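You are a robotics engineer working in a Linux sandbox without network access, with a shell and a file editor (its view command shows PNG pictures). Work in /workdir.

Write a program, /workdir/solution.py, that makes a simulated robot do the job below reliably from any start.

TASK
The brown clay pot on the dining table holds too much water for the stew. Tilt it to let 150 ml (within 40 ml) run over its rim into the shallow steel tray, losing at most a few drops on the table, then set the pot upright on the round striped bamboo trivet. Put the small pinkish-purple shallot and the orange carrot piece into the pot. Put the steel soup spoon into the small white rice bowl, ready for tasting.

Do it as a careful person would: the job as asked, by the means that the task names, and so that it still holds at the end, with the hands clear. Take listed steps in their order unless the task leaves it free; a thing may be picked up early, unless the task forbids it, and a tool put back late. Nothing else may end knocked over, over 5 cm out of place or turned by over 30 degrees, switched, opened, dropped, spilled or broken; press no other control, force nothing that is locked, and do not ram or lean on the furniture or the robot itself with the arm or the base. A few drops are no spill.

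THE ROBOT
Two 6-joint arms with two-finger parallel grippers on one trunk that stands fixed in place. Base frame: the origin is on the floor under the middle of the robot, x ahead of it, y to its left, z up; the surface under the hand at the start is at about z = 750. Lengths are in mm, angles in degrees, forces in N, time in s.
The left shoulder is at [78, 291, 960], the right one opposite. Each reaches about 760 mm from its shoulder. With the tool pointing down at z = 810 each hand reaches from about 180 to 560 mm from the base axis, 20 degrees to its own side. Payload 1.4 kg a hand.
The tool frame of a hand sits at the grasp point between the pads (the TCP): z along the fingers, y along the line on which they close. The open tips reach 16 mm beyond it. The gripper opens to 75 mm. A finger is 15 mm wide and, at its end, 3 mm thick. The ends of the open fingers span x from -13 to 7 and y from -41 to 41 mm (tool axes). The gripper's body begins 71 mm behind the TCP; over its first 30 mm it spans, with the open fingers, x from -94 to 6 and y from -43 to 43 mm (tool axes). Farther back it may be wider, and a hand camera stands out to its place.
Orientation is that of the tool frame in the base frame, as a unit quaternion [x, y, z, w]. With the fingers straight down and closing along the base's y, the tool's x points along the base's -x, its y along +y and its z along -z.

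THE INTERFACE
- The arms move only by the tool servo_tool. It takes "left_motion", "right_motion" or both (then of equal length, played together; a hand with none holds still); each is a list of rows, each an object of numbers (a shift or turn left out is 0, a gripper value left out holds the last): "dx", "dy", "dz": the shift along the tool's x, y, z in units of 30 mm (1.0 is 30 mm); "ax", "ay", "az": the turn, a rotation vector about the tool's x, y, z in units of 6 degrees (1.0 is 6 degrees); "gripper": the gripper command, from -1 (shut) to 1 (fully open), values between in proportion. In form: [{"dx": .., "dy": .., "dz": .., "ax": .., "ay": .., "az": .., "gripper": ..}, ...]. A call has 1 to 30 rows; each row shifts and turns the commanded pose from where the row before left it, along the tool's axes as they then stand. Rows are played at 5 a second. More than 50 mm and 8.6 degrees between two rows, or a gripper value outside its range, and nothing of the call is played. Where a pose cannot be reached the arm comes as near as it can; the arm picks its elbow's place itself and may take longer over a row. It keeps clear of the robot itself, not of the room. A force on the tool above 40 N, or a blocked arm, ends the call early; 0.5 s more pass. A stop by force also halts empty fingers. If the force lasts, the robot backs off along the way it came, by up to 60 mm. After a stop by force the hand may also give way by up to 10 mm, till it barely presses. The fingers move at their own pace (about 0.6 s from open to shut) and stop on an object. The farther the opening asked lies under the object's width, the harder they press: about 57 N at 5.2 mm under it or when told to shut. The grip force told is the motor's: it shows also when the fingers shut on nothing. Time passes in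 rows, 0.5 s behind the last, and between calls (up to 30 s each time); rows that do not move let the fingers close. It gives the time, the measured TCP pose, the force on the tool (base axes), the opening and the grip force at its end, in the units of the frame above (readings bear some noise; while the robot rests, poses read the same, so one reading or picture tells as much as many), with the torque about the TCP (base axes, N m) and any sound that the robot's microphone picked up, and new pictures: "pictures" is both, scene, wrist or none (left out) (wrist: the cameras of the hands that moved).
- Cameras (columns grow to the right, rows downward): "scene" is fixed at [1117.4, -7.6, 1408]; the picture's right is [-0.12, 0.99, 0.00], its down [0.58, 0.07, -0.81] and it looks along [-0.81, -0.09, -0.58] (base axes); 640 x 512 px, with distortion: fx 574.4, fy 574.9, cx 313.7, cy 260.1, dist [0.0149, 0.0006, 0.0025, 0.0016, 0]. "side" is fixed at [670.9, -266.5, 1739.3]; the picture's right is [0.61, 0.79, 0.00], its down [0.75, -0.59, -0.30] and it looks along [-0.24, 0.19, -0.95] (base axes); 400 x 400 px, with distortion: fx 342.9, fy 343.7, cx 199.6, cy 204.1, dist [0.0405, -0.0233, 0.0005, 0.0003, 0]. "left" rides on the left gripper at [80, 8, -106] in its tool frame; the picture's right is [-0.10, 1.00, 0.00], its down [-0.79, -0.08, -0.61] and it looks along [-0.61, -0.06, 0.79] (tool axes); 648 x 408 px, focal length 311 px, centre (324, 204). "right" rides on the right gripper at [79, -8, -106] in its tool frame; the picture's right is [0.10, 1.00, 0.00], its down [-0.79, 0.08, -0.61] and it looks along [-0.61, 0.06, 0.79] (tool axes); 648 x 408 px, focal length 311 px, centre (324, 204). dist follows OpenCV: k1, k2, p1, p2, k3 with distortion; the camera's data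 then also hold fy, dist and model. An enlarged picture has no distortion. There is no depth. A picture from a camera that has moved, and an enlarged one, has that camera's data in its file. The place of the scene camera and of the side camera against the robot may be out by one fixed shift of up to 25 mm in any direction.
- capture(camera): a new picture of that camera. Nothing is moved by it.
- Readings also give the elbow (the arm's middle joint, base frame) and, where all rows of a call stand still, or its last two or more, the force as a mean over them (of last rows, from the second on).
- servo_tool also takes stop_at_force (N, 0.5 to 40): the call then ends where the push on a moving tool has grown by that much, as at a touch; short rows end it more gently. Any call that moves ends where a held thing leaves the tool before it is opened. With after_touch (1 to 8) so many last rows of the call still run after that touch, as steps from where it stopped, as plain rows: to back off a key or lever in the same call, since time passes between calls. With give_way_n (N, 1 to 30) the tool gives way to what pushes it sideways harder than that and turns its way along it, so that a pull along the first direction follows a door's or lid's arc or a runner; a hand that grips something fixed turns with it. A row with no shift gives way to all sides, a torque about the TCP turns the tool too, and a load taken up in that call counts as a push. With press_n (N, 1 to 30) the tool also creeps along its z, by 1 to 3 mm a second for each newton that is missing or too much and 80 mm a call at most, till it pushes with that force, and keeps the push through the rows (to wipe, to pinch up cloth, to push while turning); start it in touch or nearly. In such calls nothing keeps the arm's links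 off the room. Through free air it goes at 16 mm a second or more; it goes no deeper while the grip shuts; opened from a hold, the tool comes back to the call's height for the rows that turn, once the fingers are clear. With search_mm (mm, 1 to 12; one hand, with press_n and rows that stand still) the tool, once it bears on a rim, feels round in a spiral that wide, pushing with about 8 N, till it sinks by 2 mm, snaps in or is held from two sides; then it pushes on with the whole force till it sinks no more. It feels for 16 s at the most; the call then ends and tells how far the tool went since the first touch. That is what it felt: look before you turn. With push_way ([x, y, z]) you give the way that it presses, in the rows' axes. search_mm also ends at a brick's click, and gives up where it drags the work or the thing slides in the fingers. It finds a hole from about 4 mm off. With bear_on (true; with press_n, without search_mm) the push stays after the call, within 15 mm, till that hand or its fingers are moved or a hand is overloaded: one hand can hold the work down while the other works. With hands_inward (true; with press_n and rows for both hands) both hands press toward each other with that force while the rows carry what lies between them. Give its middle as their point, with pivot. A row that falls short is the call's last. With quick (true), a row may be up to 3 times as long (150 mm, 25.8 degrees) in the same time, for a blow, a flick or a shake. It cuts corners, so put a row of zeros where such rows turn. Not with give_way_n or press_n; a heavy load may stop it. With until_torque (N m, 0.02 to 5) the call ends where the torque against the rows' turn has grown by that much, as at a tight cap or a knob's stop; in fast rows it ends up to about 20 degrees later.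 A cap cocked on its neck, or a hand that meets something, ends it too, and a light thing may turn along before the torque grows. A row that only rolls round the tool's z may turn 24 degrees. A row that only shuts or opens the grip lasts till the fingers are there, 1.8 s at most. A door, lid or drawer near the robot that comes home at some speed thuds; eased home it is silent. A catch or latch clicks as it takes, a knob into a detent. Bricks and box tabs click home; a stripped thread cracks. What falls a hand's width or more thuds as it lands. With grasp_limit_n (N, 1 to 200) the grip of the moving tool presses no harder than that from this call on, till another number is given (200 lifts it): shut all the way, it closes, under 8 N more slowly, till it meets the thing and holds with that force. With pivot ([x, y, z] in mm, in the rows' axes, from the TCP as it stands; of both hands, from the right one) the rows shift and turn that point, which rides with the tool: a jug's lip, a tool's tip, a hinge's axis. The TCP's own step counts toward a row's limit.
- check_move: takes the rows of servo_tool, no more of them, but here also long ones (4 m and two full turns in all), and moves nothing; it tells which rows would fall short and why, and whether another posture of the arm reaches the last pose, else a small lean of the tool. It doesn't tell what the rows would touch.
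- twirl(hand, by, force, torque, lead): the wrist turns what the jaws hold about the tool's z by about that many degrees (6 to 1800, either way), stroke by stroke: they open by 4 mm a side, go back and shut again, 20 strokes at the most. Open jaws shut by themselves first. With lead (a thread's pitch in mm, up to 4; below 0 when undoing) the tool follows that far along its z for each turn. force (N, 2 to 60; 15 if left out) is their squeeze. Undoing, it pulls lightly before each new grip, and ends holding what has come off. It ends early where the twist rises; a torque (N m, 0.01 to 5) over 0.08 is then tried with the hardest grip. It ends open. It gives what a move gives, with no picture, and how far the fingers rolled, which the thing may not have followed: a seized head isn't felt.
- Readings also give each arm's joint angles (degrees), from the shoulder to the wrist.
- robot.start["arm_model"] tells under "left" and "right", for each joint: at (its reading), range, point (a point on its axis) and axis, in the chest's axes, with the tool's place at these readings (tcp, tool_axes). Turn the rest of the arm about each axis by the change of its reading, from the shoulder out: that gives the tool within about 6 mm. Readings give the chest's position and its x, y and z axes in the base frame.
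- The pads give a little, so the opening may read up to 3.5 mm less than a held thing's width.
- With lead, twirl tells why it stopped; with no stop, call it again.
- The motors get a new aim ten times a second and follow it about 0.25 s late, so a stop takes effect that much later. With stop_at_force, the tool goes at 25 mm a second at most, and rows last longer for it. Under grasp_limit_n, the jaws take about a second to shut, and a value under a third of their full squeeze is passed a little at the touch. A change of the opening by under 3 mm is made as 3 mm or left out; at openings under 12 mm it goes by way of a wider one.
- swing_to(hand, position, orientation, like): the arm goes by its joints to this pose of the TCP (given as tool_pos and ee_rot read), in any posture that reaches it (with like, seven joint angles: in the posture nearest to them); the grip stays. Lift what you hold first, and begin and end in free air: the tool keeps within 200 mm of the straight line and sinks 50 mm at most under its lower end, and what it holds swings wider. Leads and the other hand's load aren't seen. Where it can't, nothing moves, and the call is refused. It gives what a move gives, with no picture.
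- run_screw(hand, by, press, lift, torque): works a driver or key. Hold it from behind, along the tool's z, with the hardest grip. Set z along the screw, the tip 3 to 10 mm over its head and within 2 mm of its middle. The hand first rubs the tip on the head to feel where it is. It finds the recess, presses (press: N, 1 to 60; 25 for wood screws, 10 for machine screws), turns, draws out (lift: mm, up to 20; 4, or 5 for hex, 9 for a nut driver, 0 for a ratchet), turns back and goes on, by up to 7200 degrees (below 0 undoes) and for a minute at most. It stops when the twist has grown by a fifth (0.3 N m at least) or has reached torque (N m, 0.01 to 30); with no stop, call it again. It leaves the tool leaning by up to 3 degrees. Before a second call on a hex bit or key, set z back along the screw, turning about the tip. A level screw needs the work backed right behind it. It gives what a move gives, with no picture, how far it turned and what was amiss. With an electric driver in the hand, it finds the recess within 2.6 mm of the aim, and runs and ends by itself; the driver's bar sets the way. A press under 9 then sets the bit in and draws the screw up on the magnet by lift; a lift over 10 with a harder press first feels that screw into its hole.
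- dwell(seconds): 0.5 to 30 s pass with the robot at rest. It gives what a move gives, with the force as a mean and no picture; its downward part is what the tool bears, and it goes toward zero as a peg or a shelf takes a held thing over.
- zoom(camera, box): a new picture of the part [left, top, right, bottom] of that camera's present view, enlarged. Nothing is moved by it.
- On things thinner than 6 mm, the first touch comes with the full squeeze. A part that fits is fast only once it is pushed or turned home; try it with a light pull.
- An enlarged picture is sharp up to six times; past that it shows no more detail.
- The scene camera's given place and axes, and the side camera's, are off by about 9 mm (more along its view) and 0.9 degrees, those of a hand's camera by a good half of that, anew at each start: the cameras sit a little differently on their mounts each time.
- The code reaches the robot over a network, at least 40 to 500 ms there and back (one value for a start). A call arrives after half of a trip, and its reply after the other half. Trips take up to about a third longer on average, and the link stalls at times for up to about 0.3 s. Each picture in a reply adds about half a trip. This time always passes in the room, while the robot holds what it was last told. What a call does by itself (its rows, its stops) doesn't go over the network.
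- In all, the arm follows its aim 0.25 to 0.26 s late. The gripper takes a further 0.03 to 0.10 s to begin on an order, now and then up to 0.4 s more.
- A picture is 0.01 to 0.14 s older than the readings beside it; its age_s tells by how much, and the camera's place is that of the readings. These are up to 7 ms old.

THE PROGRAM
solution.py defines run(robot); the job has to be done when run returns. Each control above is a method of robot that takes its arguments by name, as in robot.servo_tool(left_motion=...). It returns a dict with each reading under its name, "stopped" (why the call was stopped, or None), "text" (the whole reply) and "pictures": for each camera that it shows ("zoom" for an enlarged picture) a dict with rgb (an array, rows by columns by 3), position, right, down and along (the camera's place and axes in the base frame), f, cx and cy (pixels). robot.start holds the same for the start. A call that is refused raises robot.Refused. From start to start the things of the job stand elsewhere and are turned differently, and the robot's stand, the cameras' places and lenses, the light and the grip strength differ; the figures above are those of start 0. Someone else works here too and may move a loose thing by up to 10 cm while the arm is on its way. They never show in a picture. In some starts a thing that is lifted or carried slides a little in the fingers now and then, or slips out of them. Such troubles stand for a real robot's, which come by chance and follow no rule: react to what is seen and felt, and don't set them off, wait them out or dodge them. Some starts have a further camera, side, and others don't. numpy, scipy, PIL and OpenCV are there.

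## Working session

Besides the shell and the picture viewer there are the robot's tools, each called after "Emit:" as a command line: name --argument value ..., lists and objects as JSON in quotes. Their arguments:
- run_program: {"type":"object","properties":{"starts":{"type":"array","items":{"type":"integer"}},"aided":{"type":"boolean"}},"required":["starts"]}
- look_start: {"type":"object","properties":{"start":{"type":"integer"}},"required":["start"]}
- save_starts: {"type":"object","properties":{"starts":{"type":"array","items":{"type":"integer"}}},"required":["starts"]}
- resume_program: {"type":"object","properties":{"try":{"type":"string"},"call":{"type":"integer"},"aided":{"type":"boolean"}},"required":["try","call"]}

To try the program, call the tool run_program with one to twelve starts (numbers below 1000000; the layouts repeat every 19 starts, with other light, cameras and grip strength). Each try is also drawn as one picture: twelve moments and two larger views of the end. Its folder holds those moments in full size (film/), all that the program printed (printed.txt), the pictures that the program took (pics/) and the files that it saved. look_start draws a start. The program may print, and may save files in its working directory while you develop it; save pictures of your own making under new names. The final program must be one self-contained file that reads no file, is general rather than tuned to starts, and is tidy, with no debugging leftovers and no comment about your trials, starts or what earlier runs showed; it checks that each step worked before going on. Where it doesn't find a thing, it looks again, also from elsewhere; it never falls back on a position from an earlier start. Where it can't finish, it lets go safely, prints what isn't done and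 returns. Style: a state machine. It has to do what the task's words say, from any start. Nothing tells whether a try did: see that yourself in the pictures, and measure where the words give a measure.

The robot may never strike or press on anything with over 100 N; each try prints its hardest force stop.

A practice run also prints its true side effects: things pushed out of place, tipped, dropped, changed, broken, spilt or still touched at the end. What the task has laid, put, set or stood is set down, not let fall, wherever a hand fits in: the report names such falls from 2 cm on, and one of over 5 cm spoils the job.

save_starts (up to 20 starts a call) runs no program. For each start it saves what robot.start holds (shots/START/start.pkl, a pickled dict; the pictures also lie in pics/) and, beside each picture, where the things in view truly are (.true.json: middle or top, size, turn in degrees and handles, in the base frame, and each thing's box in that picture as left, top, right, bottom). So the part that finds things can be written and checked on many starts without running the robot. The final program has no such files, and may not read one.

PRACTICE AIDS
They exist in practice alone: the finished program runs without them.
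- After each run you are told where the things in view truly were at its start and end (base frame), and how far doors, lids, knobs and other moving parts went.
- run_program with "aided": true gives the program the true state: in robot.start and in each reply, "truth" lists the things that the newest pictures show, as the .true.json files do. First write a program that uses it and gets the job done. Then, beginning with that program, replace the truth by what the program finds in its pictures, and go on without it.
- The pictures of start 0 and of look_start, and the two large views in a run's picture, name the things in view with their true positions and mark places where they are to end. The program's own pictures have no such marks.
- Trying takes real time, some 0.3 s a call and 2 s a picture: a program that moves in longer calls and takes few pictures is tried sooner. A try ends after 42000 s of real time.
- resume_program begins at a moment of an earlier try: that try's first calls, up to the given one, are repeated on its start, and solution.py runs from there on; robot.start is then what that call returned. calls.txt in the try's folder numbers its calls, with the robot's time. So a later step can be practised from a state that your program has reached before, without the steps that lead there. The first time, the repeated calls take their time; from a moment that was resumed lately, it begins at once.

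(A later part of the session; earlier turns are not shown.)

```bash
cd /workdir/dev; cat src/50_plans.py src/39_water.py
```

```text
# ----------------------------------------------------------------------------
# Choosing grips and ways. Each plan rates many candidates and takes the best.
# ----------------------------------------------------------------------------

YAWS, LEANS = np.arange(0, 360, 10.0), (0, 8, 15, 22, 30)
ROBOT_FRONT = 120.0
STAND_OFF = 85.0            # how far behind a grip the hand stops to look
CARRY_HEIGHT = 33.0         # of the pot's foot over the table
TRAY_FLOOR, POUR_GAP = TABLE + 2.0, 4.0
RIM_GRIP_DEPTH, RIM_OPENING = 17.0, 34.0

# Bodies are rows of x, y, z and radius.
HAND_BODY = np.array([[80, 0, -106, 30], [45, 0, -125, 25], [-10, 35, -75, 18], [-10, -35, -75, 18],
                      [-78, 35, -75, 18], [-78, -35, -75, 18], [-44, 0, -170, 45]], float)
POT_BODY = np.vstack([np.c_[ring(AROUND, POT_OUTSIDE - POT_FOOT, POT_FOOT - POT_HEIGHT), AROUND * 0 + POT_FOOT],
                      np.c_[patch((-100, 100), (-22, 0, 22)) - 16 * UP, np.full(6, 8.0)]])
BOWL_INSIDE = np.array([[0, -50], [32, -50], [42, -44], [52, -33], [61, -18], [70, 0], [74, 0]], float)


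def finger_body(width):
    line = np.linspace(0, 1, 4)[:, None]
    edges = [a + line * (b - a) for a, b in (FINGER_FRONT[:2], FINGER_FRONT[1:], FINGER_BACK)]
    points = np.vstack(on_both_fingers(np.vstack(edges), width))
    return np.c_[points, np.ones(len(points))]


def spread_out(poses, body):
    return np.einsum("...ij,pj->...pi", poses[..., :3, :3], body[:, :3]) + place(poses)[..., None, :]


def beside(kind, local):
    """How far points, in a thing's frame, are from its footprint."""
    def box(half):
        return np.linalg.norm(np.maximum(np.abs(local[..., :2]) - half, 0), axis=-1)

    out = np.hypot(local[..., 0], local[..., 1])
    if kind is POT:
        return np.minimum(out - POT_OUTSIDE, np.maximum(box((HANDLE_FAR, HANDLE_HALF)), local[..., 2] + HANDLE_DROP))
    return box(TRAY_HALF[:2]) if kind is TRAY else box((68, 18)) if kind is SPOON else out - kind.radius


def clearance(poses, body, things):
    """How far a body stays from the robot's front and from things, taken as solid."""
    points = spread_out(poses, body)
    gaps = [points[..., 0] - ROBOT_FRONT]
    for kind, pose in things.items():
        local = carry(inverse(pose), points)
        gaps.append(np.hypot(np.maximum(beside(kind, local), 0), np.maximum(local[..., 2], 0)))
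    return (np.min(gaps, 0) - body[:, 3]).min(-1)


def room_in_bowl(poses, body, bowl):
    local = carry(inverse(bowl), spread_out(poses, body))
    out = np.hypot(local[..., 0], local[..., 1])
    over = 0.7 * (local[..., 2] - np.interp(out, *BOWL_INSIDE.T))
    return (np.maximum(over, out - BOWL_INSIDE[-1, 0]) - body[:, 3]).min(-1)


def merit(margin, ample):
    """Near 0 for an ample margin, -1 for none, and far lower for a negative one."""
    share = np.asarray(margin) / ample
    return -np.maximum(1 - share, 0) ** 2 - 10.0 * (share < 0) + 0.02 * np.minimum(share, 2)


FEASIBLE = -5.0


def backed(grip):
    return grip @ shift([0, 0, -STAND_OFF])


def reach_merit(arm, grips):
    return merit(np.minimum(arm.leeway(grips), arm.leeway(backed(grips))) - 2, 14)


def rim_grip(hand, lean):
    """The tool's pose in the pot's frame when it pinches the rim at +x."""
    leaning = pointing_down(90.0 * hand, lean)
    crossings = []
    for edge in (FINGER_FRONT[:2], FINGER_BACK):
        a, b = edge * [1, 0, 1]
        low, high = a @ leaning[2, :3], b @ leaning[2, :3]
        crossings.append(a + (b - a) * (RIM_GRIP_DEPTH - low) / (high - low))
    return shift([POT_RIM - 0.7, 0, 0]) @ leaning @ shift(-np.mean(crossings, 0))


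def pouring(tray, direction, lip, tilt):
    """The pot's pose when it tilts toward a direction, with its foot just over the tray's floor."""
    gap = np.maximum(POUR_GAP, CARRY_HEIGHT - 2 - 95 * np.tan(np.radians(tilt)))
    over = shift([*tray[:2, 3], TRAY_FLOOR + POT_FOOT]) @ spin("z", direction)
    corner = np.array([POT_OUTSIDE - POT_FOOT, 0, POT_FOOT - POT_HEIGHT])
    return over @ shift(np.multiply.outer(gap, UP) - [12, 0, 0]) @ spin("y", tilt) @ shift(-corner) @ spin("z", -lip)


def pour_merits(arm, tray, grip, lip, things):
    """How well each direction suits. Spray flies sideways, so the tray's length should lie across it."""
    hands = np.array([pouring(tray, YAWS, lip, tilt) @ grip for tilt in (0.0, 15.0, 28.0, 42.0)])
    along = np.cos(np.radians(YAWS - yaw_of(tray))) ** 2
    return (merit(arm.leeway(hands).min(0) - 4, 16) + merit(clearance(hands, HAND_BODY, things).min(0), 25)
            - 0.8 * along)


def standing(spot, base, yaws=YAWS):
    return shift([spot[0], spot[1], base + POT_HEIGHT]) @ spin("z", yaws)


def stand_merits(arm, pots, grip, things):
    """How well the pot can be set down in each of these poses, and the hand be drawn back."""
    hands = pots @ grip
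    leeway = np.min([arm.leeway(pose) for pose in (hands, raised(hands, CARRY_HEIGHT), backed(hands))], 0)
    return (merit(leeway - 5, 12) + merit(clearance(pots, POT_BODY, things), 22)
            + merit(clearance(hands, HAND_BODY, things), 20))


def without(things, *kinds):
    return {kind: pose for kind, pose in things.items() if kind not in kinds}


def plan_pot_grip(arms, things, to_pour):
    """The arm, the rim grip in the pot's frame and the lip that suit what is still to do."""
    pot, others, plans = things[POT], without(things, POT), []
    trivet = standing(place(things[TRIVET]), TABLE + TRIVET_HEIGHT)
    for arm, hand, lean in itertools.product(arms, (-1, 1), (20.0, 25.0, 30.0, 35.0)):
        pinch = rim_grip(hand, lean)
        pour = pour_merits(arm, things[TRAY], pinch, 180.0, others).max() if to_pour else 0.0
        if pour < FEASIBLE:
            continue
        for angle in np.r_[60:121:15, 240:301:15]:
            grip = spin("z", angle) @ pinch
            take = reach_merit(arm, pot @ grip) + merit(clearance(pot @ grip, HAND_BODY, others), 20)
            if take > FEASIBLE:
                stand = max(stand_merits(arm, trivet, grip, without(others, TRIVET)).max(), -1.5)
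                wish = -0.015 * (lean - 20) - 0.005 * abs(wrap(angle - 90, 180))
                plans.append((take + pour + stand + wish, arm, grip, angle + 180.0))
    if not plans:
        raise Trouble("no hand can reach the pot and do the pouring")
    note('pot plan', max(p[0] for p in plans))  #DEV
    return max(plans, key=lambda plan: plan[0])[1:]


def plan_carry(arm, start, goal, grip, things):
    """A level way for the pot, bowed and turned as reach and the other things demand."""
    side = np.cross(UP, unit(place(goal) - place(start)))
    turned = wrap(yaw_of(goal) - yaw_of(start))

    def way(share, bow, angle):
        rise = np.minimum(4 * share, 1) if goal[2, 3] > start[2, 3] else share
        straight = place(start) + np.c_[share, share, rise] * (place(goal) - place(start))
        leaning = turn(np.outer(1 - share, turn_of(inverse(upright(start)) @ start)))
        return (shift(straight + np.outer(4 * share * (1 - share), bow * side))
                @ spin("z", yaw_of(start) + share * angle) @ leaning)

    def worth(choice):
        pots = way(np.linspace(0, 1, 21), *choice)
        hands = pots @ grip
        jump = np.abs(np.diff(arm.readings_for(hands), axis=0)).max()
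        return (merit(arm.leeway(hands).min() - 2, 10) + merit(clearance(pots[2:-2], POT_BODY, things).min(), 25)
                + merit(clearance(hands, HAND_BODY, things).min(), 20) + merit(90 - jump, 60)
                - 0.002 * abs(choice[0]) - 0.001 * abs(choice[1]))

    best = max(itertools.product(np.arange(-120, 121, 20), (turned, turned - np.copysign(360, turned))), key=worth)
    note('carry', best, worth(best))  #DEV
    if worth(best) < FEASIBLE:
        raise Trouble("there is no free way for the pot")
    count = steps_for(way(np.linspace(0, 1, 9), *best), 36.0, 7.5) + 3
    return way(eased(count) if count <= CALL_ROWS else np.r_[0.6 * eased(CALL_ROWS), 0.6 + 0.4 * eased(20)], *best)


def free_spots(near):
    """Places on the middle of the table, with a merit for lying near a place known to be free."""
    spots = np.vstack([near * [1, 1, 0], patch(np.arange(330, 531, 40), np.arange(-80, 81, 40))])
    return spots, -0.003 * np.linalg.norm((spots - near)[:, :2], axis=1)


def plan_pot_rest(arm, taker, grip, things, near):
    """Where to stand the pot on the table so that the taker can pick it up."""
    plans = []
    for spot, wish in zip(*free_spots(near)):
        pots = standing(spot, TABLE)
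        grips = [spin("z", angle) @ rim_grip(hand, 25.0) for angle in (90, 270) for hand in (-1, 1)]
        merits = (stand_merits(arm, pots, grip, things) + wish
                  + np.max([reach_merit(taker, pots @ other) for other in grips], 0))
        plans.append((merits.max(), pots[np.argmax(merits)]))
    worth, pose = max(plans, key=lambda plan: plan[0])
    if worth < FEASIBLE:
        raise Trouble("there is no free place for the pot")
    return pose


def downward(point, yaws, leans, pad):
    """Hand poses, for each yaw and lean, that put a point between the pads on a point."""
    yaws, leans = (grid.ravel() for grid in np.meshgrid(yaws, leans))
    return shift(point) @ pointing_down(yaws, leans) @ shift(-np.asarray(pad, float)), leans


def plan_vantage(arm, spot, distance, things):
    """The merit, the arm and the pose for a steep look at a spot."""
    poses, leans = downward(spot, YAWS, LEANS, (25, 0, distance))
    merits = (merit(arm.leeway(poses) - 2, 14) + merit(clearance(poses, HAND_BODY, things), 20)
              - 0.01 * leans - 0.002 * arm.effort(poses))
    return merits.max(), arm, poses[np.argmax(merits)]


def food_opening(food):
    return food.width + 19.0


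FOOD_PAD = (-3, 0, 9)       # where the middle of a piece of food lies between the pads


def plan_food_grip(arm, food, items, things):
    """The best grip on a piece of food across its length, and its merit."""
    item, fingers = items[food], finger_body(food_opening(food))
    turns = YAWS if food.length < 1.3 * food.width else np.array([-10, 0, 10, 170, 180, 190])
    grips, leans = downward(place(item), yaw_of(item) + turns, LEANS, FOOD_PAD)
    merits = (reach_merit(arm, grips) + merit(clearance(grips, HAND_BODY, things), 20)
              + merit(room_in_bowl(grips, fingers, things[BOWL]) + 8, 14)
              + merit(clearance(grips, fingers, without(things, BOWL)) + 8, 14)
              - 0.004 * np.abs(leans - 15) - 0.002 * arm.effort(backed(grips)))
    if len(turns) < len(YAWS):
        merits -= 0.02 * np.abs(wrap(heading(grips[:, :2, 1]) + 90 - yaw_of(item), 180))
    for other, pose in without(items, food).items():
        local = carry(inverse(pose), spread_out(grips, fingers))
        local[..., 0] = np.maximum(np.abs(local[..., 0]) - (other.length - other.width) / 2, 0)
        merits += merit(np.linalg.norm(local, axis=-1).min(-1) - other.width / 2 + 6, 20)
    return grips[np.argmax(merits)], merits.max()


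def plan_food_drop(arm, food, items, things):
    """The grip's pose just over the pot's floor, away from the food that lies there, and its merit."""
    pot = things[POT]
    away = sum((place(pot) - place(pose) for pose in without(items, food).values() if span(pose, pot) < POT_RIM),
               0.01 * (place(things[BOWL]) - place(pot)))
    point = place(pot) + ring(heading(away), 22.0, POT_FLOOR + food.width / 2 + 8)
    grips, leans = downward(point, YAWS, LEANS, FOOD_PAD)
    local = carry(inverse(things[POT]), spread_out(grips, finger_body(food_opening(food))))
    room = np.maximum(POT_INSIDE - np.hypot(local[..., 0], local[..., 1]), local[..., 2]).min(-1)
    merits = (reach_merit(arm, grips) + merit(clearance(grips, HAND_BODY, things), 20) + merit(room, 18)
              - 0.004 * np.abs(leans - 12) - 0.002 * arm.effort(backed(grips)))
    return grips[np.argmax(merits)], merits.max()


SPOON_OPENING = 34.0
SPOON_GRIPS = downward((-6, 0, -5), (0, 180), LEANS, (-2, 0, 10.5))[0]


def spoon_take_merits(arm, spoons, grip, things):
    hands = spoons @ grip
    return (reach_merit(arm, hands) + merit(clearance(hands, HAND_BODY, things), 20)
            + merit(clearance(hands, finger_body(SPOON_OPENING), without(things, POT)) + 6, 12)
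            - 0.006 * abs(tilt_of(grip) - 168))


def plan_spoon_lay(arm, grip, things):
    """The spoon's pose with its scoop on the bowl's floor and its handle on the rim, and the merit."""
    scoop = shift([8, 0, BOWL_INSIDE[0, 1] + 8]) @ spin("y", 29.0) @ shift([-44, 0, SPOON.height])
    spoons = shift(place(things[BOWL])) @ spin("z", YAWS) @ scoop
    hands = spoons @ grip
    merits = (reach_merit(arm, hands) + merit(clearance(hands, HAND_BODY, things), 20)
              + merit(room_in_bowl(hands, finger_body(SPOON_OPENING), things[BOWL]), 10)
              - 0.002 * arm.effort(hands))
    return spoons[np.argmax(merits)], merits.max()


def plan_spoon_grip(arms, things):
    """The arm and the grip, in the spoon's frame; best is one that also reaches the bowl."""
    others, plans = without(things, SPOON), []
    for arm, grip in itertools.product(arms, SPOON_GRIPS):
        take = spoon_take_merits(arm, things[SPOON], grip, others)
        if take > FEASIBLE:
            plans.append((take + max(plan_spoon_lay(arm, grip, others)[1], -1.6), arm, grip))
    if not plans:
        raise Trouble("no hand can reach the spoon")
    return max(plans, key=lambda plan: plan[0])[1:]


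def plan_spoon_rest(arm, taker, grip, things, near):
    """Where to lay the spoon on the table so that the taker can pick it up."""
    body, plans = np.array([[-55, 0, -5, 14], [0, 0, -5, 14], [44, 0, -5, 24]], float), []
    for spot, wish in zip(*free_spots(near)):
        spoons = shift(spot + UP * (TABLE + SPOON.height)) @ spin("z", YAWS)
        merits = (spoon_take_merits(arm, spoons, grip, things) + merit(clearance(spoons, body, things), 40) + wish
                  + np.max([spoon_take_merits(taker, spoons, other, things) for other in SPOON_GRIPS[2:8]], 0))
        plans.append((merits.max(), spoons[np.argmax(merits)]))
    worth, pose = max(plans, key=lambda plan: plan[0])
    if worth < FEASIBLE:
        raise Trouble("there is no free place for the spoon")
    return pose
# ----------------------------------------------------------------------------
# The water, in the pot's frame.
# ----------------------------------------------------------------------------

POT_INSIDE, POT_FLOOR, POT_CORNER = 71.3, -56.0, 9.0
POT_OUTSIDE, POT_FOOT = 74.5, 10.0
ROW_TIME = 0.2
WEIR_FLOW = 2.3             # ml a second at one degree beyond the brim


def pot_columns(size=3.0):
    """The inside of the pot as upright columns: the foot of each, and the ml in 1 mm of one."""
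    grid = patch(*[np.arange(-72 + size / 2, 72, size)] * 2)
    out = np.hypot(grid[:, 0], grid[:, 1])
    into_corner = np.clip(out - POT_INSIDE + POT_CORNER, 0, POT_CORNER)
    grid[:, 2] = POT_FLOOR + POT_CORNER - np.sqrt(POT_CORNER ** 2 - into_corner ** 2)
    feet = grid[out < POT_INSIDE]
    return feet, np.pi * POT_INSIDE ** 2 / len(feet) / 1000


COLUMNS, COLUMN_ML = pot_columns()


def depths(level, up):
    """The depth in each column under a surface that meets the pot's axis at that level."""
    return np.maximum(level - COLUMNS[:, :2] @ up[:2] / up[2] - COLUMNS[:, 2], 0)


def volume_under(level, up=UP):
    return depths(level, up).sum() * COLUMN_ML


def level_for(volume, up=UP):
    return optimize.brentq(lambda level: volume_under(level, up) - volume, -200, 200, xtol=0.01)


def water_middle(volume, up):
    depth = depths(level_for(volume, up), up)
    return depth @ (COLUMNS + np.outer(depth / 2, UP)) / depth.sum()


TILTS = np.arange(-5.0, 75.0)
BRIMS = np.array([volume_under(-POT_INSIDE * slope, np.array([-slope, 0, 1])) for slope in np.tan(np.radians(TILTS))])


def brim_tilt(volume):
    """The tilt at which that many ml stand up to the lip."""
    return np.interp(-volume, -BRIMS, TILTS)


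def volumes_left(volume, tilts):
    """The ml that remain after each row of tilts. The lip is a weir that widens as the water rises."""
    left = []
    for tilt in tilts:
        for _ in range(4):
            volume -= WEIR_FLOW * max(tilt - brim_tilt(volume), 0) ** 2 * ROW_TIME / 4
        left.append(volume)
    return np.array(left)


def pour_tilts(start, volume, keep):
    """Rows of tilts for one pour that leaves keep ml. It is brisk, since a slow dribble sprays."""
    def tilts(peak):
        return np.r_[start + (peak - start) * eased(10), np.full(3, peak), peak + (start - peak) * eased(8)]

    return tilts(optimize.brentq(lambda peak: volumes_left(volume, tilts(peak))[-1] - keep, start, 70, xtol=0.02))


def waterline(view, pot):
    """Points where the deep red of the far wall turns grey under water."""
    eye = carry(inverse(pot), place(view.frame))
    around, heights = np.arange(0, 360, 2.0), np.arange(-1.0, POT_FLOOR + 3, -0.25)
    facing = unit(eye * [1, 1, 0] - ring(around, POT_INSIDE))
    around = around[(facing * ring(around)).sum(-1) < -0.35]
    wall = view.colours(carry(pot, ring(around[:, None], POT_INSIDE, heights)))
    rich = saturation_of(wall)
    above = slid(ndimage.minimum_filter1d(np.nan_to_num(rich, nan=0), 5, axis=1), -6)
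    below = slid(ndimage.maximum_filter1d(np.nan_to_num(rich, nan=1), 9, axis=1), 8)
    evidence = ramp(above - below, 0.04, 0.3) * ramp(below, 0.42, 0.28)
    points = []
    for angle, colours, row in zip(around, wall, evidence):
        peak = int(np.argmax(ndimage.uniform_filter1d(row, 5)))
        first = max(peak - 8, 0)
        change = np.linalg.norm(np.diff(colours[first:peak + 9], axis=0), axis=-1) ** 4
        if row[peak] > 0.3 and change.sum() > 0:
            edge = first + 0.5 + np.average(np.arange(len(change)), weights=change)
            points.append(ring(angle, POT_INSIDE, heights[0] - 0.25 * edge))
    return np.reshape(points, (-1, 3))


def water_seen(view, pot, up=UP):
    """The ml in the pot by the waterline in a picture; None if it is unclear."""
    levels = waterline(view, pot) @ up / up[2]
    if len(levels) < 15:
        return None
    middle = levels[np.argmax((np.abs(levels - levels[:, None]) < 1.5).sum(1))]
    agreeing = levels[np.abs(levels - middle) < 2.5]
    return volume_under(np.median(agreeing), up) if len(agreeing) > max(12, len(levels) / 2) else None
```

```bash
cd /workdir/dev; cat src/10_geometry.py src/30_views.py; cat devhead.py build.py lib.py util.py t20.py
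```

```text
import itertools
from collections import Counter
from dataclasses import dataclass
from typing import Callable

import cv2
import numpy as np
from scipy import ndimage, optimize
from scipy.spatial.transform import Rotation

# ----------------------------------------------------------------------------
# Geometry. Poses are 4 x 4 matrices; lengths are in mm and angles in degrees.
# ----------------------------------------------------------------------------

UP = np.array([0.0, 0.0, 1.0])


def unit(v):
    v = np.asarray(v, float)
    return v / np.maximum(np.linalg.norm(v, axis=-1, keepdims=True), 1e-9)


def wrap(angle, period=360):
    return (angle + period / 2) % period - period / 2


def heading(v):
    return np.degrees(np.arctan2(v[..., 1], v[..., 0]))


def ring(angle, radius=1.0, z=0.0):
    a = np.radians(angle)
    return np.stack(np.broadcast_arrays(radius * np.cos(a), radius * np.sin(a), z), -1)


def turn(vector):
    """The pose that turns by a rotation vector (or by each of several)."""
    vector = np.asarray(vector, float)
    out = np.zeros(vector.shape[:-1] + (4, 4))
    matrices = Rotation.from_rotvec(vector.reshape(-1, 3), degrees=True).as_matrix()
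    out[..., :3, :3] = matrices.reshape(vector.shape[:-1] + (3, 3))
    out[..., 3, 3] = 1
    return out


def spin(axis, angle):
    return turn(np.multiply.outer(angle, np.eye(3)["xyz".index(axis)]))


def shift(vector):
    vector = np.asarray(vector, float)
    out = np.tile(np.eye(4), vector.shape[:-1] + (1, 1))
    out[..., :3, 3] = vector
    return out


def place(pose):
    return pose[..., :3, 3]


def attitude(pose):
    return shift(-place(pose)) @ pose


def turn_of(pose):
    return Rotation.from_matrix(pose[:3, :3]).as_rotvec(degrees=True)


def inverse(pose):
    return np.linalg.inv(pose)


def carry(pose, points):
    return np.asarray(points, float) @ pose[:3, :3].T + pose[:3, 3]


def swing(a, b):
    """The shortest turn that takes direction a to direction b."""
    a, b = unit(a), unit(b)
    axis = np.cross(a, b)
    return turn(unit(axis) * np.degrees(np.arctan2(np.linalg.norm(axis), a @ b)))


def tilt_of(pose):
    return np.degrees(np.arccos(np.clip(pose[..., 2, 2], -1, 1)))


def yaw_of(pose):
    return heading(upright(pose)[:3, 0])


def upright(pose):
    return shift(place(pose)) @ swing(pose[:3, 2], UP) @ attitude(pose)


def raised(pose, height):
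    return shift([0, 0, height]) @ pose


def blend(a, b, share):
    """Poses on the straight way from a to b."""
    share = np.asarray(share, float)[..., None]
    rotation = turn(share * turn_of(inverse(a) @ b))
    return shift(place(a) + share * (place(b) - place(a))) @ attitude(a) @ rotation


def apart(a, b):
    return np.linalg.norm(place(a) - place(b)), np.linalg.norm(turn_of(inverse(a) @ b))


def span(a, b):
    """The distance between two poses over the table."""
    return np.linalg.norm((place(a) - place(b))[:2])


def slide(a, b):
    """The level shift that takes pose a to pose b."""
    return shift((place(b) - place(a)) * [1, 1, 0])


def eased(count):
    u = np.arange(1, count + 1) / count
    return u * u * (3 - 2 * u)


# ----------------------------------------------------------------------------
# Pictures, and fitting known outlines to them.
# ----------------------------------------------------------------------------


class View:
    """A picture in Lab colours with its camera. Hidden pixels hold NaN."""

    def __init__(self, picture):
        axes = np.column_stack([picture[k] for k in ("right", "down", "along")])
        self.frame = shift(picture["position"])
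        self.frame[:3, :3] = Rotation.from_matrix(axes).as_matrix()
        self.focal = np.array([picture["f"], picture.get("fy", picture["f"])])
        self.centre = np.array([picture["cx"], picture["cy"]]) - 0.5
        self.distortion = picture.get("dist", np.zeros(5))
        rgb = cv2.GaussianBlur(picture["rgb"].astype(np.float32) / 255, (0, 0), 0.6)
        self.lab = cv2.cvtColor(rgb, cv2.COLOR_RGB2LAB)

    def pixel(self, points):
        local = carry(inverse(self.frame), points)
        depth = np.where(local[..., 2] > 10, local[..., 2], np.nan)
        x, y = local[..., 0] / depth, local[..., 1] / depth
        k1, k2, p1, p2, _ = self.distortion
        r2 = x * x + y * y
        gain = np.where(r2 < 4, 1 + k1 * r2 + k2 * r2 * r2, np.nan)
        bent = np.stack([x * gain + 2 * p1 * x * y + p2 * (r2 + 2 * x * x),
                         y * gain + 2 * p2 * x * y + p1 * (r2 + 2 * y * y)], -1)
        return bent * self.focal + self.centre

    def ray(self, pixel):
        flat = (np.asarray(pixel, float) - self.centre) / self.focal
        return unit(np.insert(flat, 2, 1.0, axis=-1)) @ self.frame[:3, :3].T

    def on_level(self, pixel, z):
        ray, eye = self.ray(pixel), place(self.frame)
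        return eye + ray * (z - eye[2]) / ray[..., 2:]

    def hide(self, points):
        """Blanks what lies behind a convex body with these corners."""
        corners = self.pixel(points)
        corners = np.rint(corners[np.isfinite(corners).all(-1)]).astype(np.int32)
        if len(corners) > 2:
            cv2.fillConvexPoly(self.lab, cv2.convexHull(corners), (np.nan,) * 3)

    def colours(self, points):
        """The colours at a grid (rows by columns) of points in the room."""
        grid = np.nan_to_num(self.pixel(points), nan=-9).clip(-9, 9999).astype(np.float32)
        return cv2.remap(self.lab, grid, None, cv2.INTER_LINEAR, borderValue=(np.nan,) * 3)


def ramp(value, low, high):
    """0 up to low, 1 from high on (or the reverse), and 0 for NaN."""
    return np.nan_to_num(np.clip((value - low) / (high - low), 0, 1))


def hue_of(lab):
    return np.degrees(np.arctan2(lab[..., 2], lab[..., 1]))


def chroma_of(lab):
    return np.hypot(lab[..., 1], lab[..., 2])


def saturation_of(lab):
    return chroma_of(lab) / (lab[..., 0] + 16)


def slid(profiles, steps):
    """Each profile's value that many samples farther along."""
    index = np.arange(profiles.shape[1]) + np.rint(steps).astype(int)
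    return profiles[np.arange(len(profiles))[:, None], index.clip(0, profiles.shape[1] - 1)]


def contrast(a, b, half=8.0):
    size = np.nan_to_num(np.linalg.norm(a - b, axis=-1))
    return size / (size + half)


def consensus(evidence, offsets, slopes, spread, slack, draws=1500):
    """The x for which the offsets slopes @ x collect the most evidence.

    Each row of evidence is a search line across an outline. x has a normal
    prior with the given spread. Returns x and the evidence met on each line.
    """
    lines, step = np.arange(len(evidence)), offsets[1] - offsets[0]
    width = 2 * int(slack / step) + 1
    crest = ndimage.maximum_filter1d(evidence, max(width, 3), axis=1)
    tolerant = ndimage.uniform_filter1d(crest, width, axis=1)
    line, column = np.nonzero((evidence == crest) & (evidence > 0.05))
    if len(line) < 8:
        return np.zeros(len(spread)), np.zeros(len(lines))
    prior = np.diag((slack / np.asarray(spread, float)) ** 2)

    def met(x):
        index = np.rint((x @ slopes.T - offsets[0]) / step).astype(int)
        inside = (index >= 0) & (index < len(offsets))
        return tolerant[lines, index.clip(0, len(offsets) - 1)] * inside

    def worth(x):
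        return met(x).mean(-1) * np.exp(-0.01 * ((x / spread) ** 2).sum(-1))

    strength = evidence[line, column]
    odds = strength.astype(float) ** 3
    drawn = np.random.default_rng(0).choice(len(line), (draws, len(spread)), p=odds / odds.sum())
    a, b = slopes[line[drawn]], offsets[column[drawn]]
    across = a.transpose(0, 2, 1)
    x = np.linalg.solve(across @ a + prior, across @ b[..., None])[..., 0]
    x = np.vstack([x[np.argsort(-worth(x))[:12]], np.zeros(len(spread))])

    padded = np.pad(evidence, ((0, 0), (1, 1)), mode="edge")
    before, after = padded[line, column], padded[line, column + 2]
    finer = 0.5 * (after - before) / np.maximum(2 * strength - before - after, 1e-6)
    a, b = slopes[line], offsets[column] + step * finer
    for softness in (2.0, 1.5, 1.0, 1.0, 1.0):
        weight = strength * np.exp(-0.5 * ((x @ a.T - b) / (softness * slack)) ** 2)
        across = a.T * weight[:, None, :]
        x = np.linalg.solve(across @ a + prior / 4, across @ b[:, None])[..., 0]
    best = x[np.argmax(worth(x))]
    return best, met(best)


class Outline:
    """Points with outward normals in a thing's frame, and how its edge looks."""

    def __init__(self, points, normals, evidence, along=None, far_evidence=None):
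        self.points, self.normals, self.evidence, self.far_evidence = points, normals, evidence, far_evidence
        self.along = np.cross(UP, normals) if along is None else along

    def search(self, view, pose, offsets):
        """The evidence across each point, how a small motion moves it, and whether it is in view."""
        points, normals = carry(pose, self.points), carry(attitude(pose), self.normals)
        along = carry(attitude(pose), self.along)
        lines = points[:, None] + offsets[:, None] * normals[:, None]
        profiles = np.mean([view.colours(lines + d * along[:, None]) for d in (-0.8, 0, 0.8)], 0)
        sight = unit(np.cross(points - place(view.frame), along))
        gain = (sight * normals).sum(-1, keepdims=True)
        sight = sight / np.where(np.abs(gain) > 0.1, gain, np.inf)
        slopes = np.hstack([sight, np.radians(np.cross(points - place(pose), sight))])
        eye, step = place(view.frame) - points, offsets[1] - offsets[0]
        pixel = np.linalg.norm(eye, axis=-1, keepdims=True) / view.focal[0] / np.maximum(np.abs(gain), 0.2)
        evidence = self.evidence(profiles, step, pixel)
        if self.far_evidence is not None:
            far = -(eye * normals).sum(-1) > 0.3 * (eye @ pose[:3, 2])
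            evidence[far] = self.far_evidence(profiles[far], step, pixel[far])
        return evidence, slopes, np.isfinite(profiles[:, len(offsets) // 2, 0])

    def fit(self, views, pose, spread, reach, least=0.7):
        """Refines a pose; spread is its doubt (x, y, z, then turns about them).

        Returns the pose and the share of the outline in view that the pictures
        confirm, where at least the share given is taken to be in view.
        """
        spread = np.maximum(np.asarray(spread, float), 1e-3)
        for span, slack in ((reach, 0.5 + reach / 12), (5.0, 0.7), (2.0, 0.4)):
            offsets = np.arange(-span - 4, span + 4, min(slack / 2, 0.5))
            evidence, slopes, seen = zip(*(self.search(view, pose, offsets) for view in views))
            x, met = consensus(np.vstack(evidence), offsets, np.vstack(slopes), spread, slack)
            pose = shift(place(pose) + x[:3]) @ turn(x[3:]) @ attitude(pose)
        confirmed = (met.reshape(len(views), -1).max(0) > 0.3).mean()
        return pose, confirmed / max(np.any(seen, 0).mean(), least)


import pickle, time
np.set_printoptions(precision=1,suppress=True,linewidth=200)
TRUTH={}; LOG=[]; NOW=[0.0,0]; JOB=[None]
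def note(*a):
    f=lambda x: f'{x:.2f}' if isinstance(x,(float,np.floating)) else ('['+' '.join(map(f,x))+']' if isinstance(x,(list,tuple)) else str(x))
    line=f'{NOW[0]:.1f} #{NOW[1]} '+' '.join(map(f,a)); LOG.append(line)
    with open('log.txt','a') as o: o.write(line+'\n')
class Spy:
    def __init__(s,r): s.r=r; s.start=r.start; s.Refused=r.Refused
    def __getattr__(s,name):
        def call(**kw):
            o=getattr(s.r,name)(**kw); NOW[1]+=1; NOW[0]=o.get('time_s',NOW[0]); j=JOB[0]
            if o.get('truth'): TRUTH.update({t['name']:t for t in o['truth']})
            if o.get('stopped'): note('STOPPED',o['stopped'],o['text'][:300])
            if name=='servo_tool':
                sd='left' if 'left_motion' in kw else 'right'
                note('   .',sd,np.array(o[sd+'_tool_pos']),'F',np.array(o[sd+'_wrist_force']),'w',o[sd+'_width'],o[sd+'_grip_force'],[l for l in o['text'].split('\n') if l and not l.startswith(('left','right','chest','time'))] or '')
            for k,p in (o.get('pictures') or {}).items():
                cam=kw.get('camera',k)
                d=dict(p,tag=cam,truth=o.get('truth'),hand={a.side:a.hand for a in j.arms},eye={a.side:a.eye for a in j.arms},width={a.side:a.width for a in j.arms},
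                       hold=j.hold,held=j.held and j.held.name,side=j.arm.side,things={k_.name:v for k_,v in j.things.items()},correction={c.name:c.correction for c in j.cameras},t=NOW[0])
                d['rgb']=cv2.imencode('.png',p['rgb'])[1]
                pickle.dump(d,open(f'p{NOW[1]:03d}_{"z" if k=="zoom" else ""}{cam}.pkl','wb'))
                if o.get('truth'): note('      truth',[(t['name'][:9],t['centre'],t['yaw'],t.get('tilt')) for t in o['truth'] if t['name'] in WATCH])
            return o
        return call
WATCH=()
def run(robot):
    job=Job(Spy(robot)); JOB[0]=job
    setup(job,robot)
    job.run()
def setup(job,robot): pass
import sys,glob,re
parts=[open(f).read().strip('\n') for f in sorted(glob.glob('/workdir/dev/src/*.py'))]
s='\n\n\n'.join(parts)+'\n'
if sys.argv[1]=='final':
    s=''.join(l for l in s.splitlines(True) if '#DEV' not in l)
else:
    s+=open('/workdir/dev/devhead.py').read()
    for f in sys.argv[2:]: s+='\n'+open('/workdir/dev/'+f).read()
compile(s,'solution.py','exec'); open('/workdir/solution.py','w').write(s); print(len(s.splitlines()),'lines')
import glob as _g
from util import *
np.set_printoptions(precision=2,suppress=True,linewidth=170)
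for _f in sorted(_g.glob('/workdir/dev/src/*.py')): exec(compile(open(_f).read(),_f,'exec'))
def dots(img,view,X,col=(0,255,0),s=1,r=1):
    for u in view.pixel(X).reshape(-1,2):
        if np.isfinite(u).all() and abs(u).max()<5000: cv2.circle(img,tuple(np.round((u+0.5)*s-0.5).astype(int).tolist()),r,col,-1)
    return img
def tr(p,n):
    for t in p.get('truth') or []:
        if t['name']==n: return t
KINDS={'clay pot':POT,'rice bowl':BOWL,'bamboo trivet':TRIVET,'steel tray':TRAY,'soup spoon':SPOON}
def true_pose(t,kind): return shift(t['centre'][:2]+[TABLE+kind.height])@spin('z',t['yaw'])
def in_view(v,kind,P):
    u=v.pixel(carry(P,kind.outline.points)); H,W=v.lab.shape[:2]
    return np.mean((u[:,0]>0)&(u[:,0]<W)&(u[:,1]>0)&(u[:,1]<H))
def hand_view(picture, read, hand, mount, width):
    """A hand camera's picture, placed by the hand's true pose, with the fingers blanked."""
    view = View(picture)
    view.frame = hand @ mount @ inverse(read) @ view.frame
    for body in (*on_both_fingers(FINGER_HULL, width), PALM_HULL):
        view.hide(carry(hand, body))
    return view

def note(*a): pass
def view_of(p,blank=True):
    v=View(p); c=p['tag']
    if c in SIGN:
        H=p['hand'][c]; v.frame=H@p['eye'][c]
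        if blank:
            for body in (*on_both_fingers(FINGER_HULL,p['width'][c]),PALM_HULL): v.hide(carry(H,body))
    else: v.frame=p['correction'][c]@v.frame
    return v
def small(p,w=420): return cv2.resize(p['rgb'],(w,int(w*p['rgb'].shape[0]/p['rgb'].shape[1])),interpolation=cv2.INTER_AREA)
import pickle, json, numpy as np, cv2, glob, os
def load(s): return pickle.load(open(f'/workdir/shots/{s}/start.pkl','rb'))
def truth(s):
    T={}
    for f in glob.glob(f'/workdir/shots/{s}/pics/*.true.json'):
        for t in json.load(open(f))['things']: T[t['name']]=t
    return T
def montage(ims, cols, path, scale=1.0, labels=None):
    ims=[np.ascontiguousarray(i) for i in ims]
    if scale!=1: ims=[cv2.resize(i,None,fx=scale,fy=scale,interpolation=cv2.INTER_AREA if scale<1 else cv2.INTER_CUBIC) for i in ims]
    h=max(i.shape[0] for i in ims); w=max(i.shape[1] for i in ims)
    rows=(len(ims)+cols-1)//cols
    M=np.zeros((rows*h,cols*w,3),np.uint8)
    for k,i in enumerate(ims):
        if i.ndim==2: i=np.dstack([i]*3)
        r,c=divmod(k,cols); M[r*h:r*h+i.shape[0],c*w:c*w+i.shape[1]]=i
        if labels is not None:
            cv2.putText(M,str(labels[k]),(c*w+4,r*h+16),cv2.FONT_HERSHEY_SIMPLEX,0.55,(0,0,0),3)
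            cv2.putText(M,str(labels[k]),(c*w+4,r*h+16),cv2.FONT_HERSHEY_SIMPLEX,0.55,(0,255,0),1)
    cv2.imwrite(path,M[:,:,::-1])
def recs(run,pat='*'):
    return [dict(pickle.load(open(f,'rb')),file=os.path.basename(f)) for f in sorted(glob.glob(f'/workdir/runs/{run}*/p[0-9]*{pat}*.pkl'))]
def pics(pat):
    P=[dict(pickle.load(open(f,'rb')),file=f[14:-4]) for f in sorted(glob.glob(f'/workdir/runs/{pat}.pkl'))]
    for p in P:
        if p['rgb'].ndim<3: p['rgb']=cv2.imdecode(p['rgb'],1)
    return P
from lib import *
import time
class R: pass
for s in range(19):
    r=R(); r.start=load(s); T=truth(s)
    arms=[Arm(r,sd) for sd in ('right','left')]
    th={k:true_pose(T[n],k) for n,k in KINDS.items()}
    t=time.time(); arm,grip,lip=plan_pot_grip(arms,th,True); t1=time.time()-t
    lean=180-tilt_of(grip); oth=without(th,POT)
    m=pour_merits(arm,th[TRAY],grip,lip,without(oth,TRAY)); d=YAWS[m>m.max()-0.15]
    pots=standing(place(th[TRIVET]),758); sm=stand_merits(arm,pots,grip,without(oth,TRIVET))
    A=raised(th[POT],33); B=pouring(th[TRAY],YAWS[m.argmax()],lip,0.); 
    t=time.time(); w1=plan_carry(arm,A,B,grip,oth); t2=time.time()-t
    if sm.max()>FEASIBLE: C=raised(pots[sm.argmax()],25); rel=''
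    else:
        C=plan_pot_rest(arm,arms[1],grip,oth,place(th[POT])); a2,g2,_=plan_pot_grip(arms,{**th,POT:C},False); rel=f'RELAY {place(C)} {a2.side} {stand_merits(a2,pots,g2,without(oth,TRIVET)).max():.2f}'; C=raised(C,33)
    w2=plan_carry(arm,B,C,grip,oth)
    print(s,arm.side,f'lean {lean:.0f} lip {lip:.0f} pour {m.max():.2f} dirs {wrap(d).min():.0f}..{wrap(d).max():.0f} stand {sm.max():.2f} rows {len(w1)} {len(w2)} t {t1:.1f} {t2:.1f}',rel,end=' | ')
    c0=place(th[POT]); th[POT]=pots[sm.argmax()]
    items={F:shift(T[F.name]['centre'])@spin('z',T[F.name]['yaw']) for F in (SHALLOT,CARROT)}
    o=[plan_food_grip(arms[1],F,items,th) for F in items]+[plan_food_drop(arms[1],CARROT,place(th[POT])+[0,18,-37],th)]
    print(*[f'{w:.2f}/{180-tilt_of(g):.0f}' for g,w in o],end=' | ')
    a,g=plan_spoon_grip(arms,th); oth=without(th,SPOON); lay=plan_spoon_lay(a,g,oth)[1]
    print(a.side,f'{180-tilt_of(g):.0f} {spoon_take_merits(a,th[SPOON],g,oth):.2f} {lay:.2f}',end=' ')
    if lay<FEASIBLE:
        t=time.time(); th[SPOON]=plan_spoon_rest(a,arms[1],g,oth,c0); a,g=plan_spoon_grip(arms,th); print(place(th[SPOON]),a.side,f'{plan_spoon_lay(a,g,oth)[1]:.2f} t {time.time()-t:.1f}',end='')
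    print()
```

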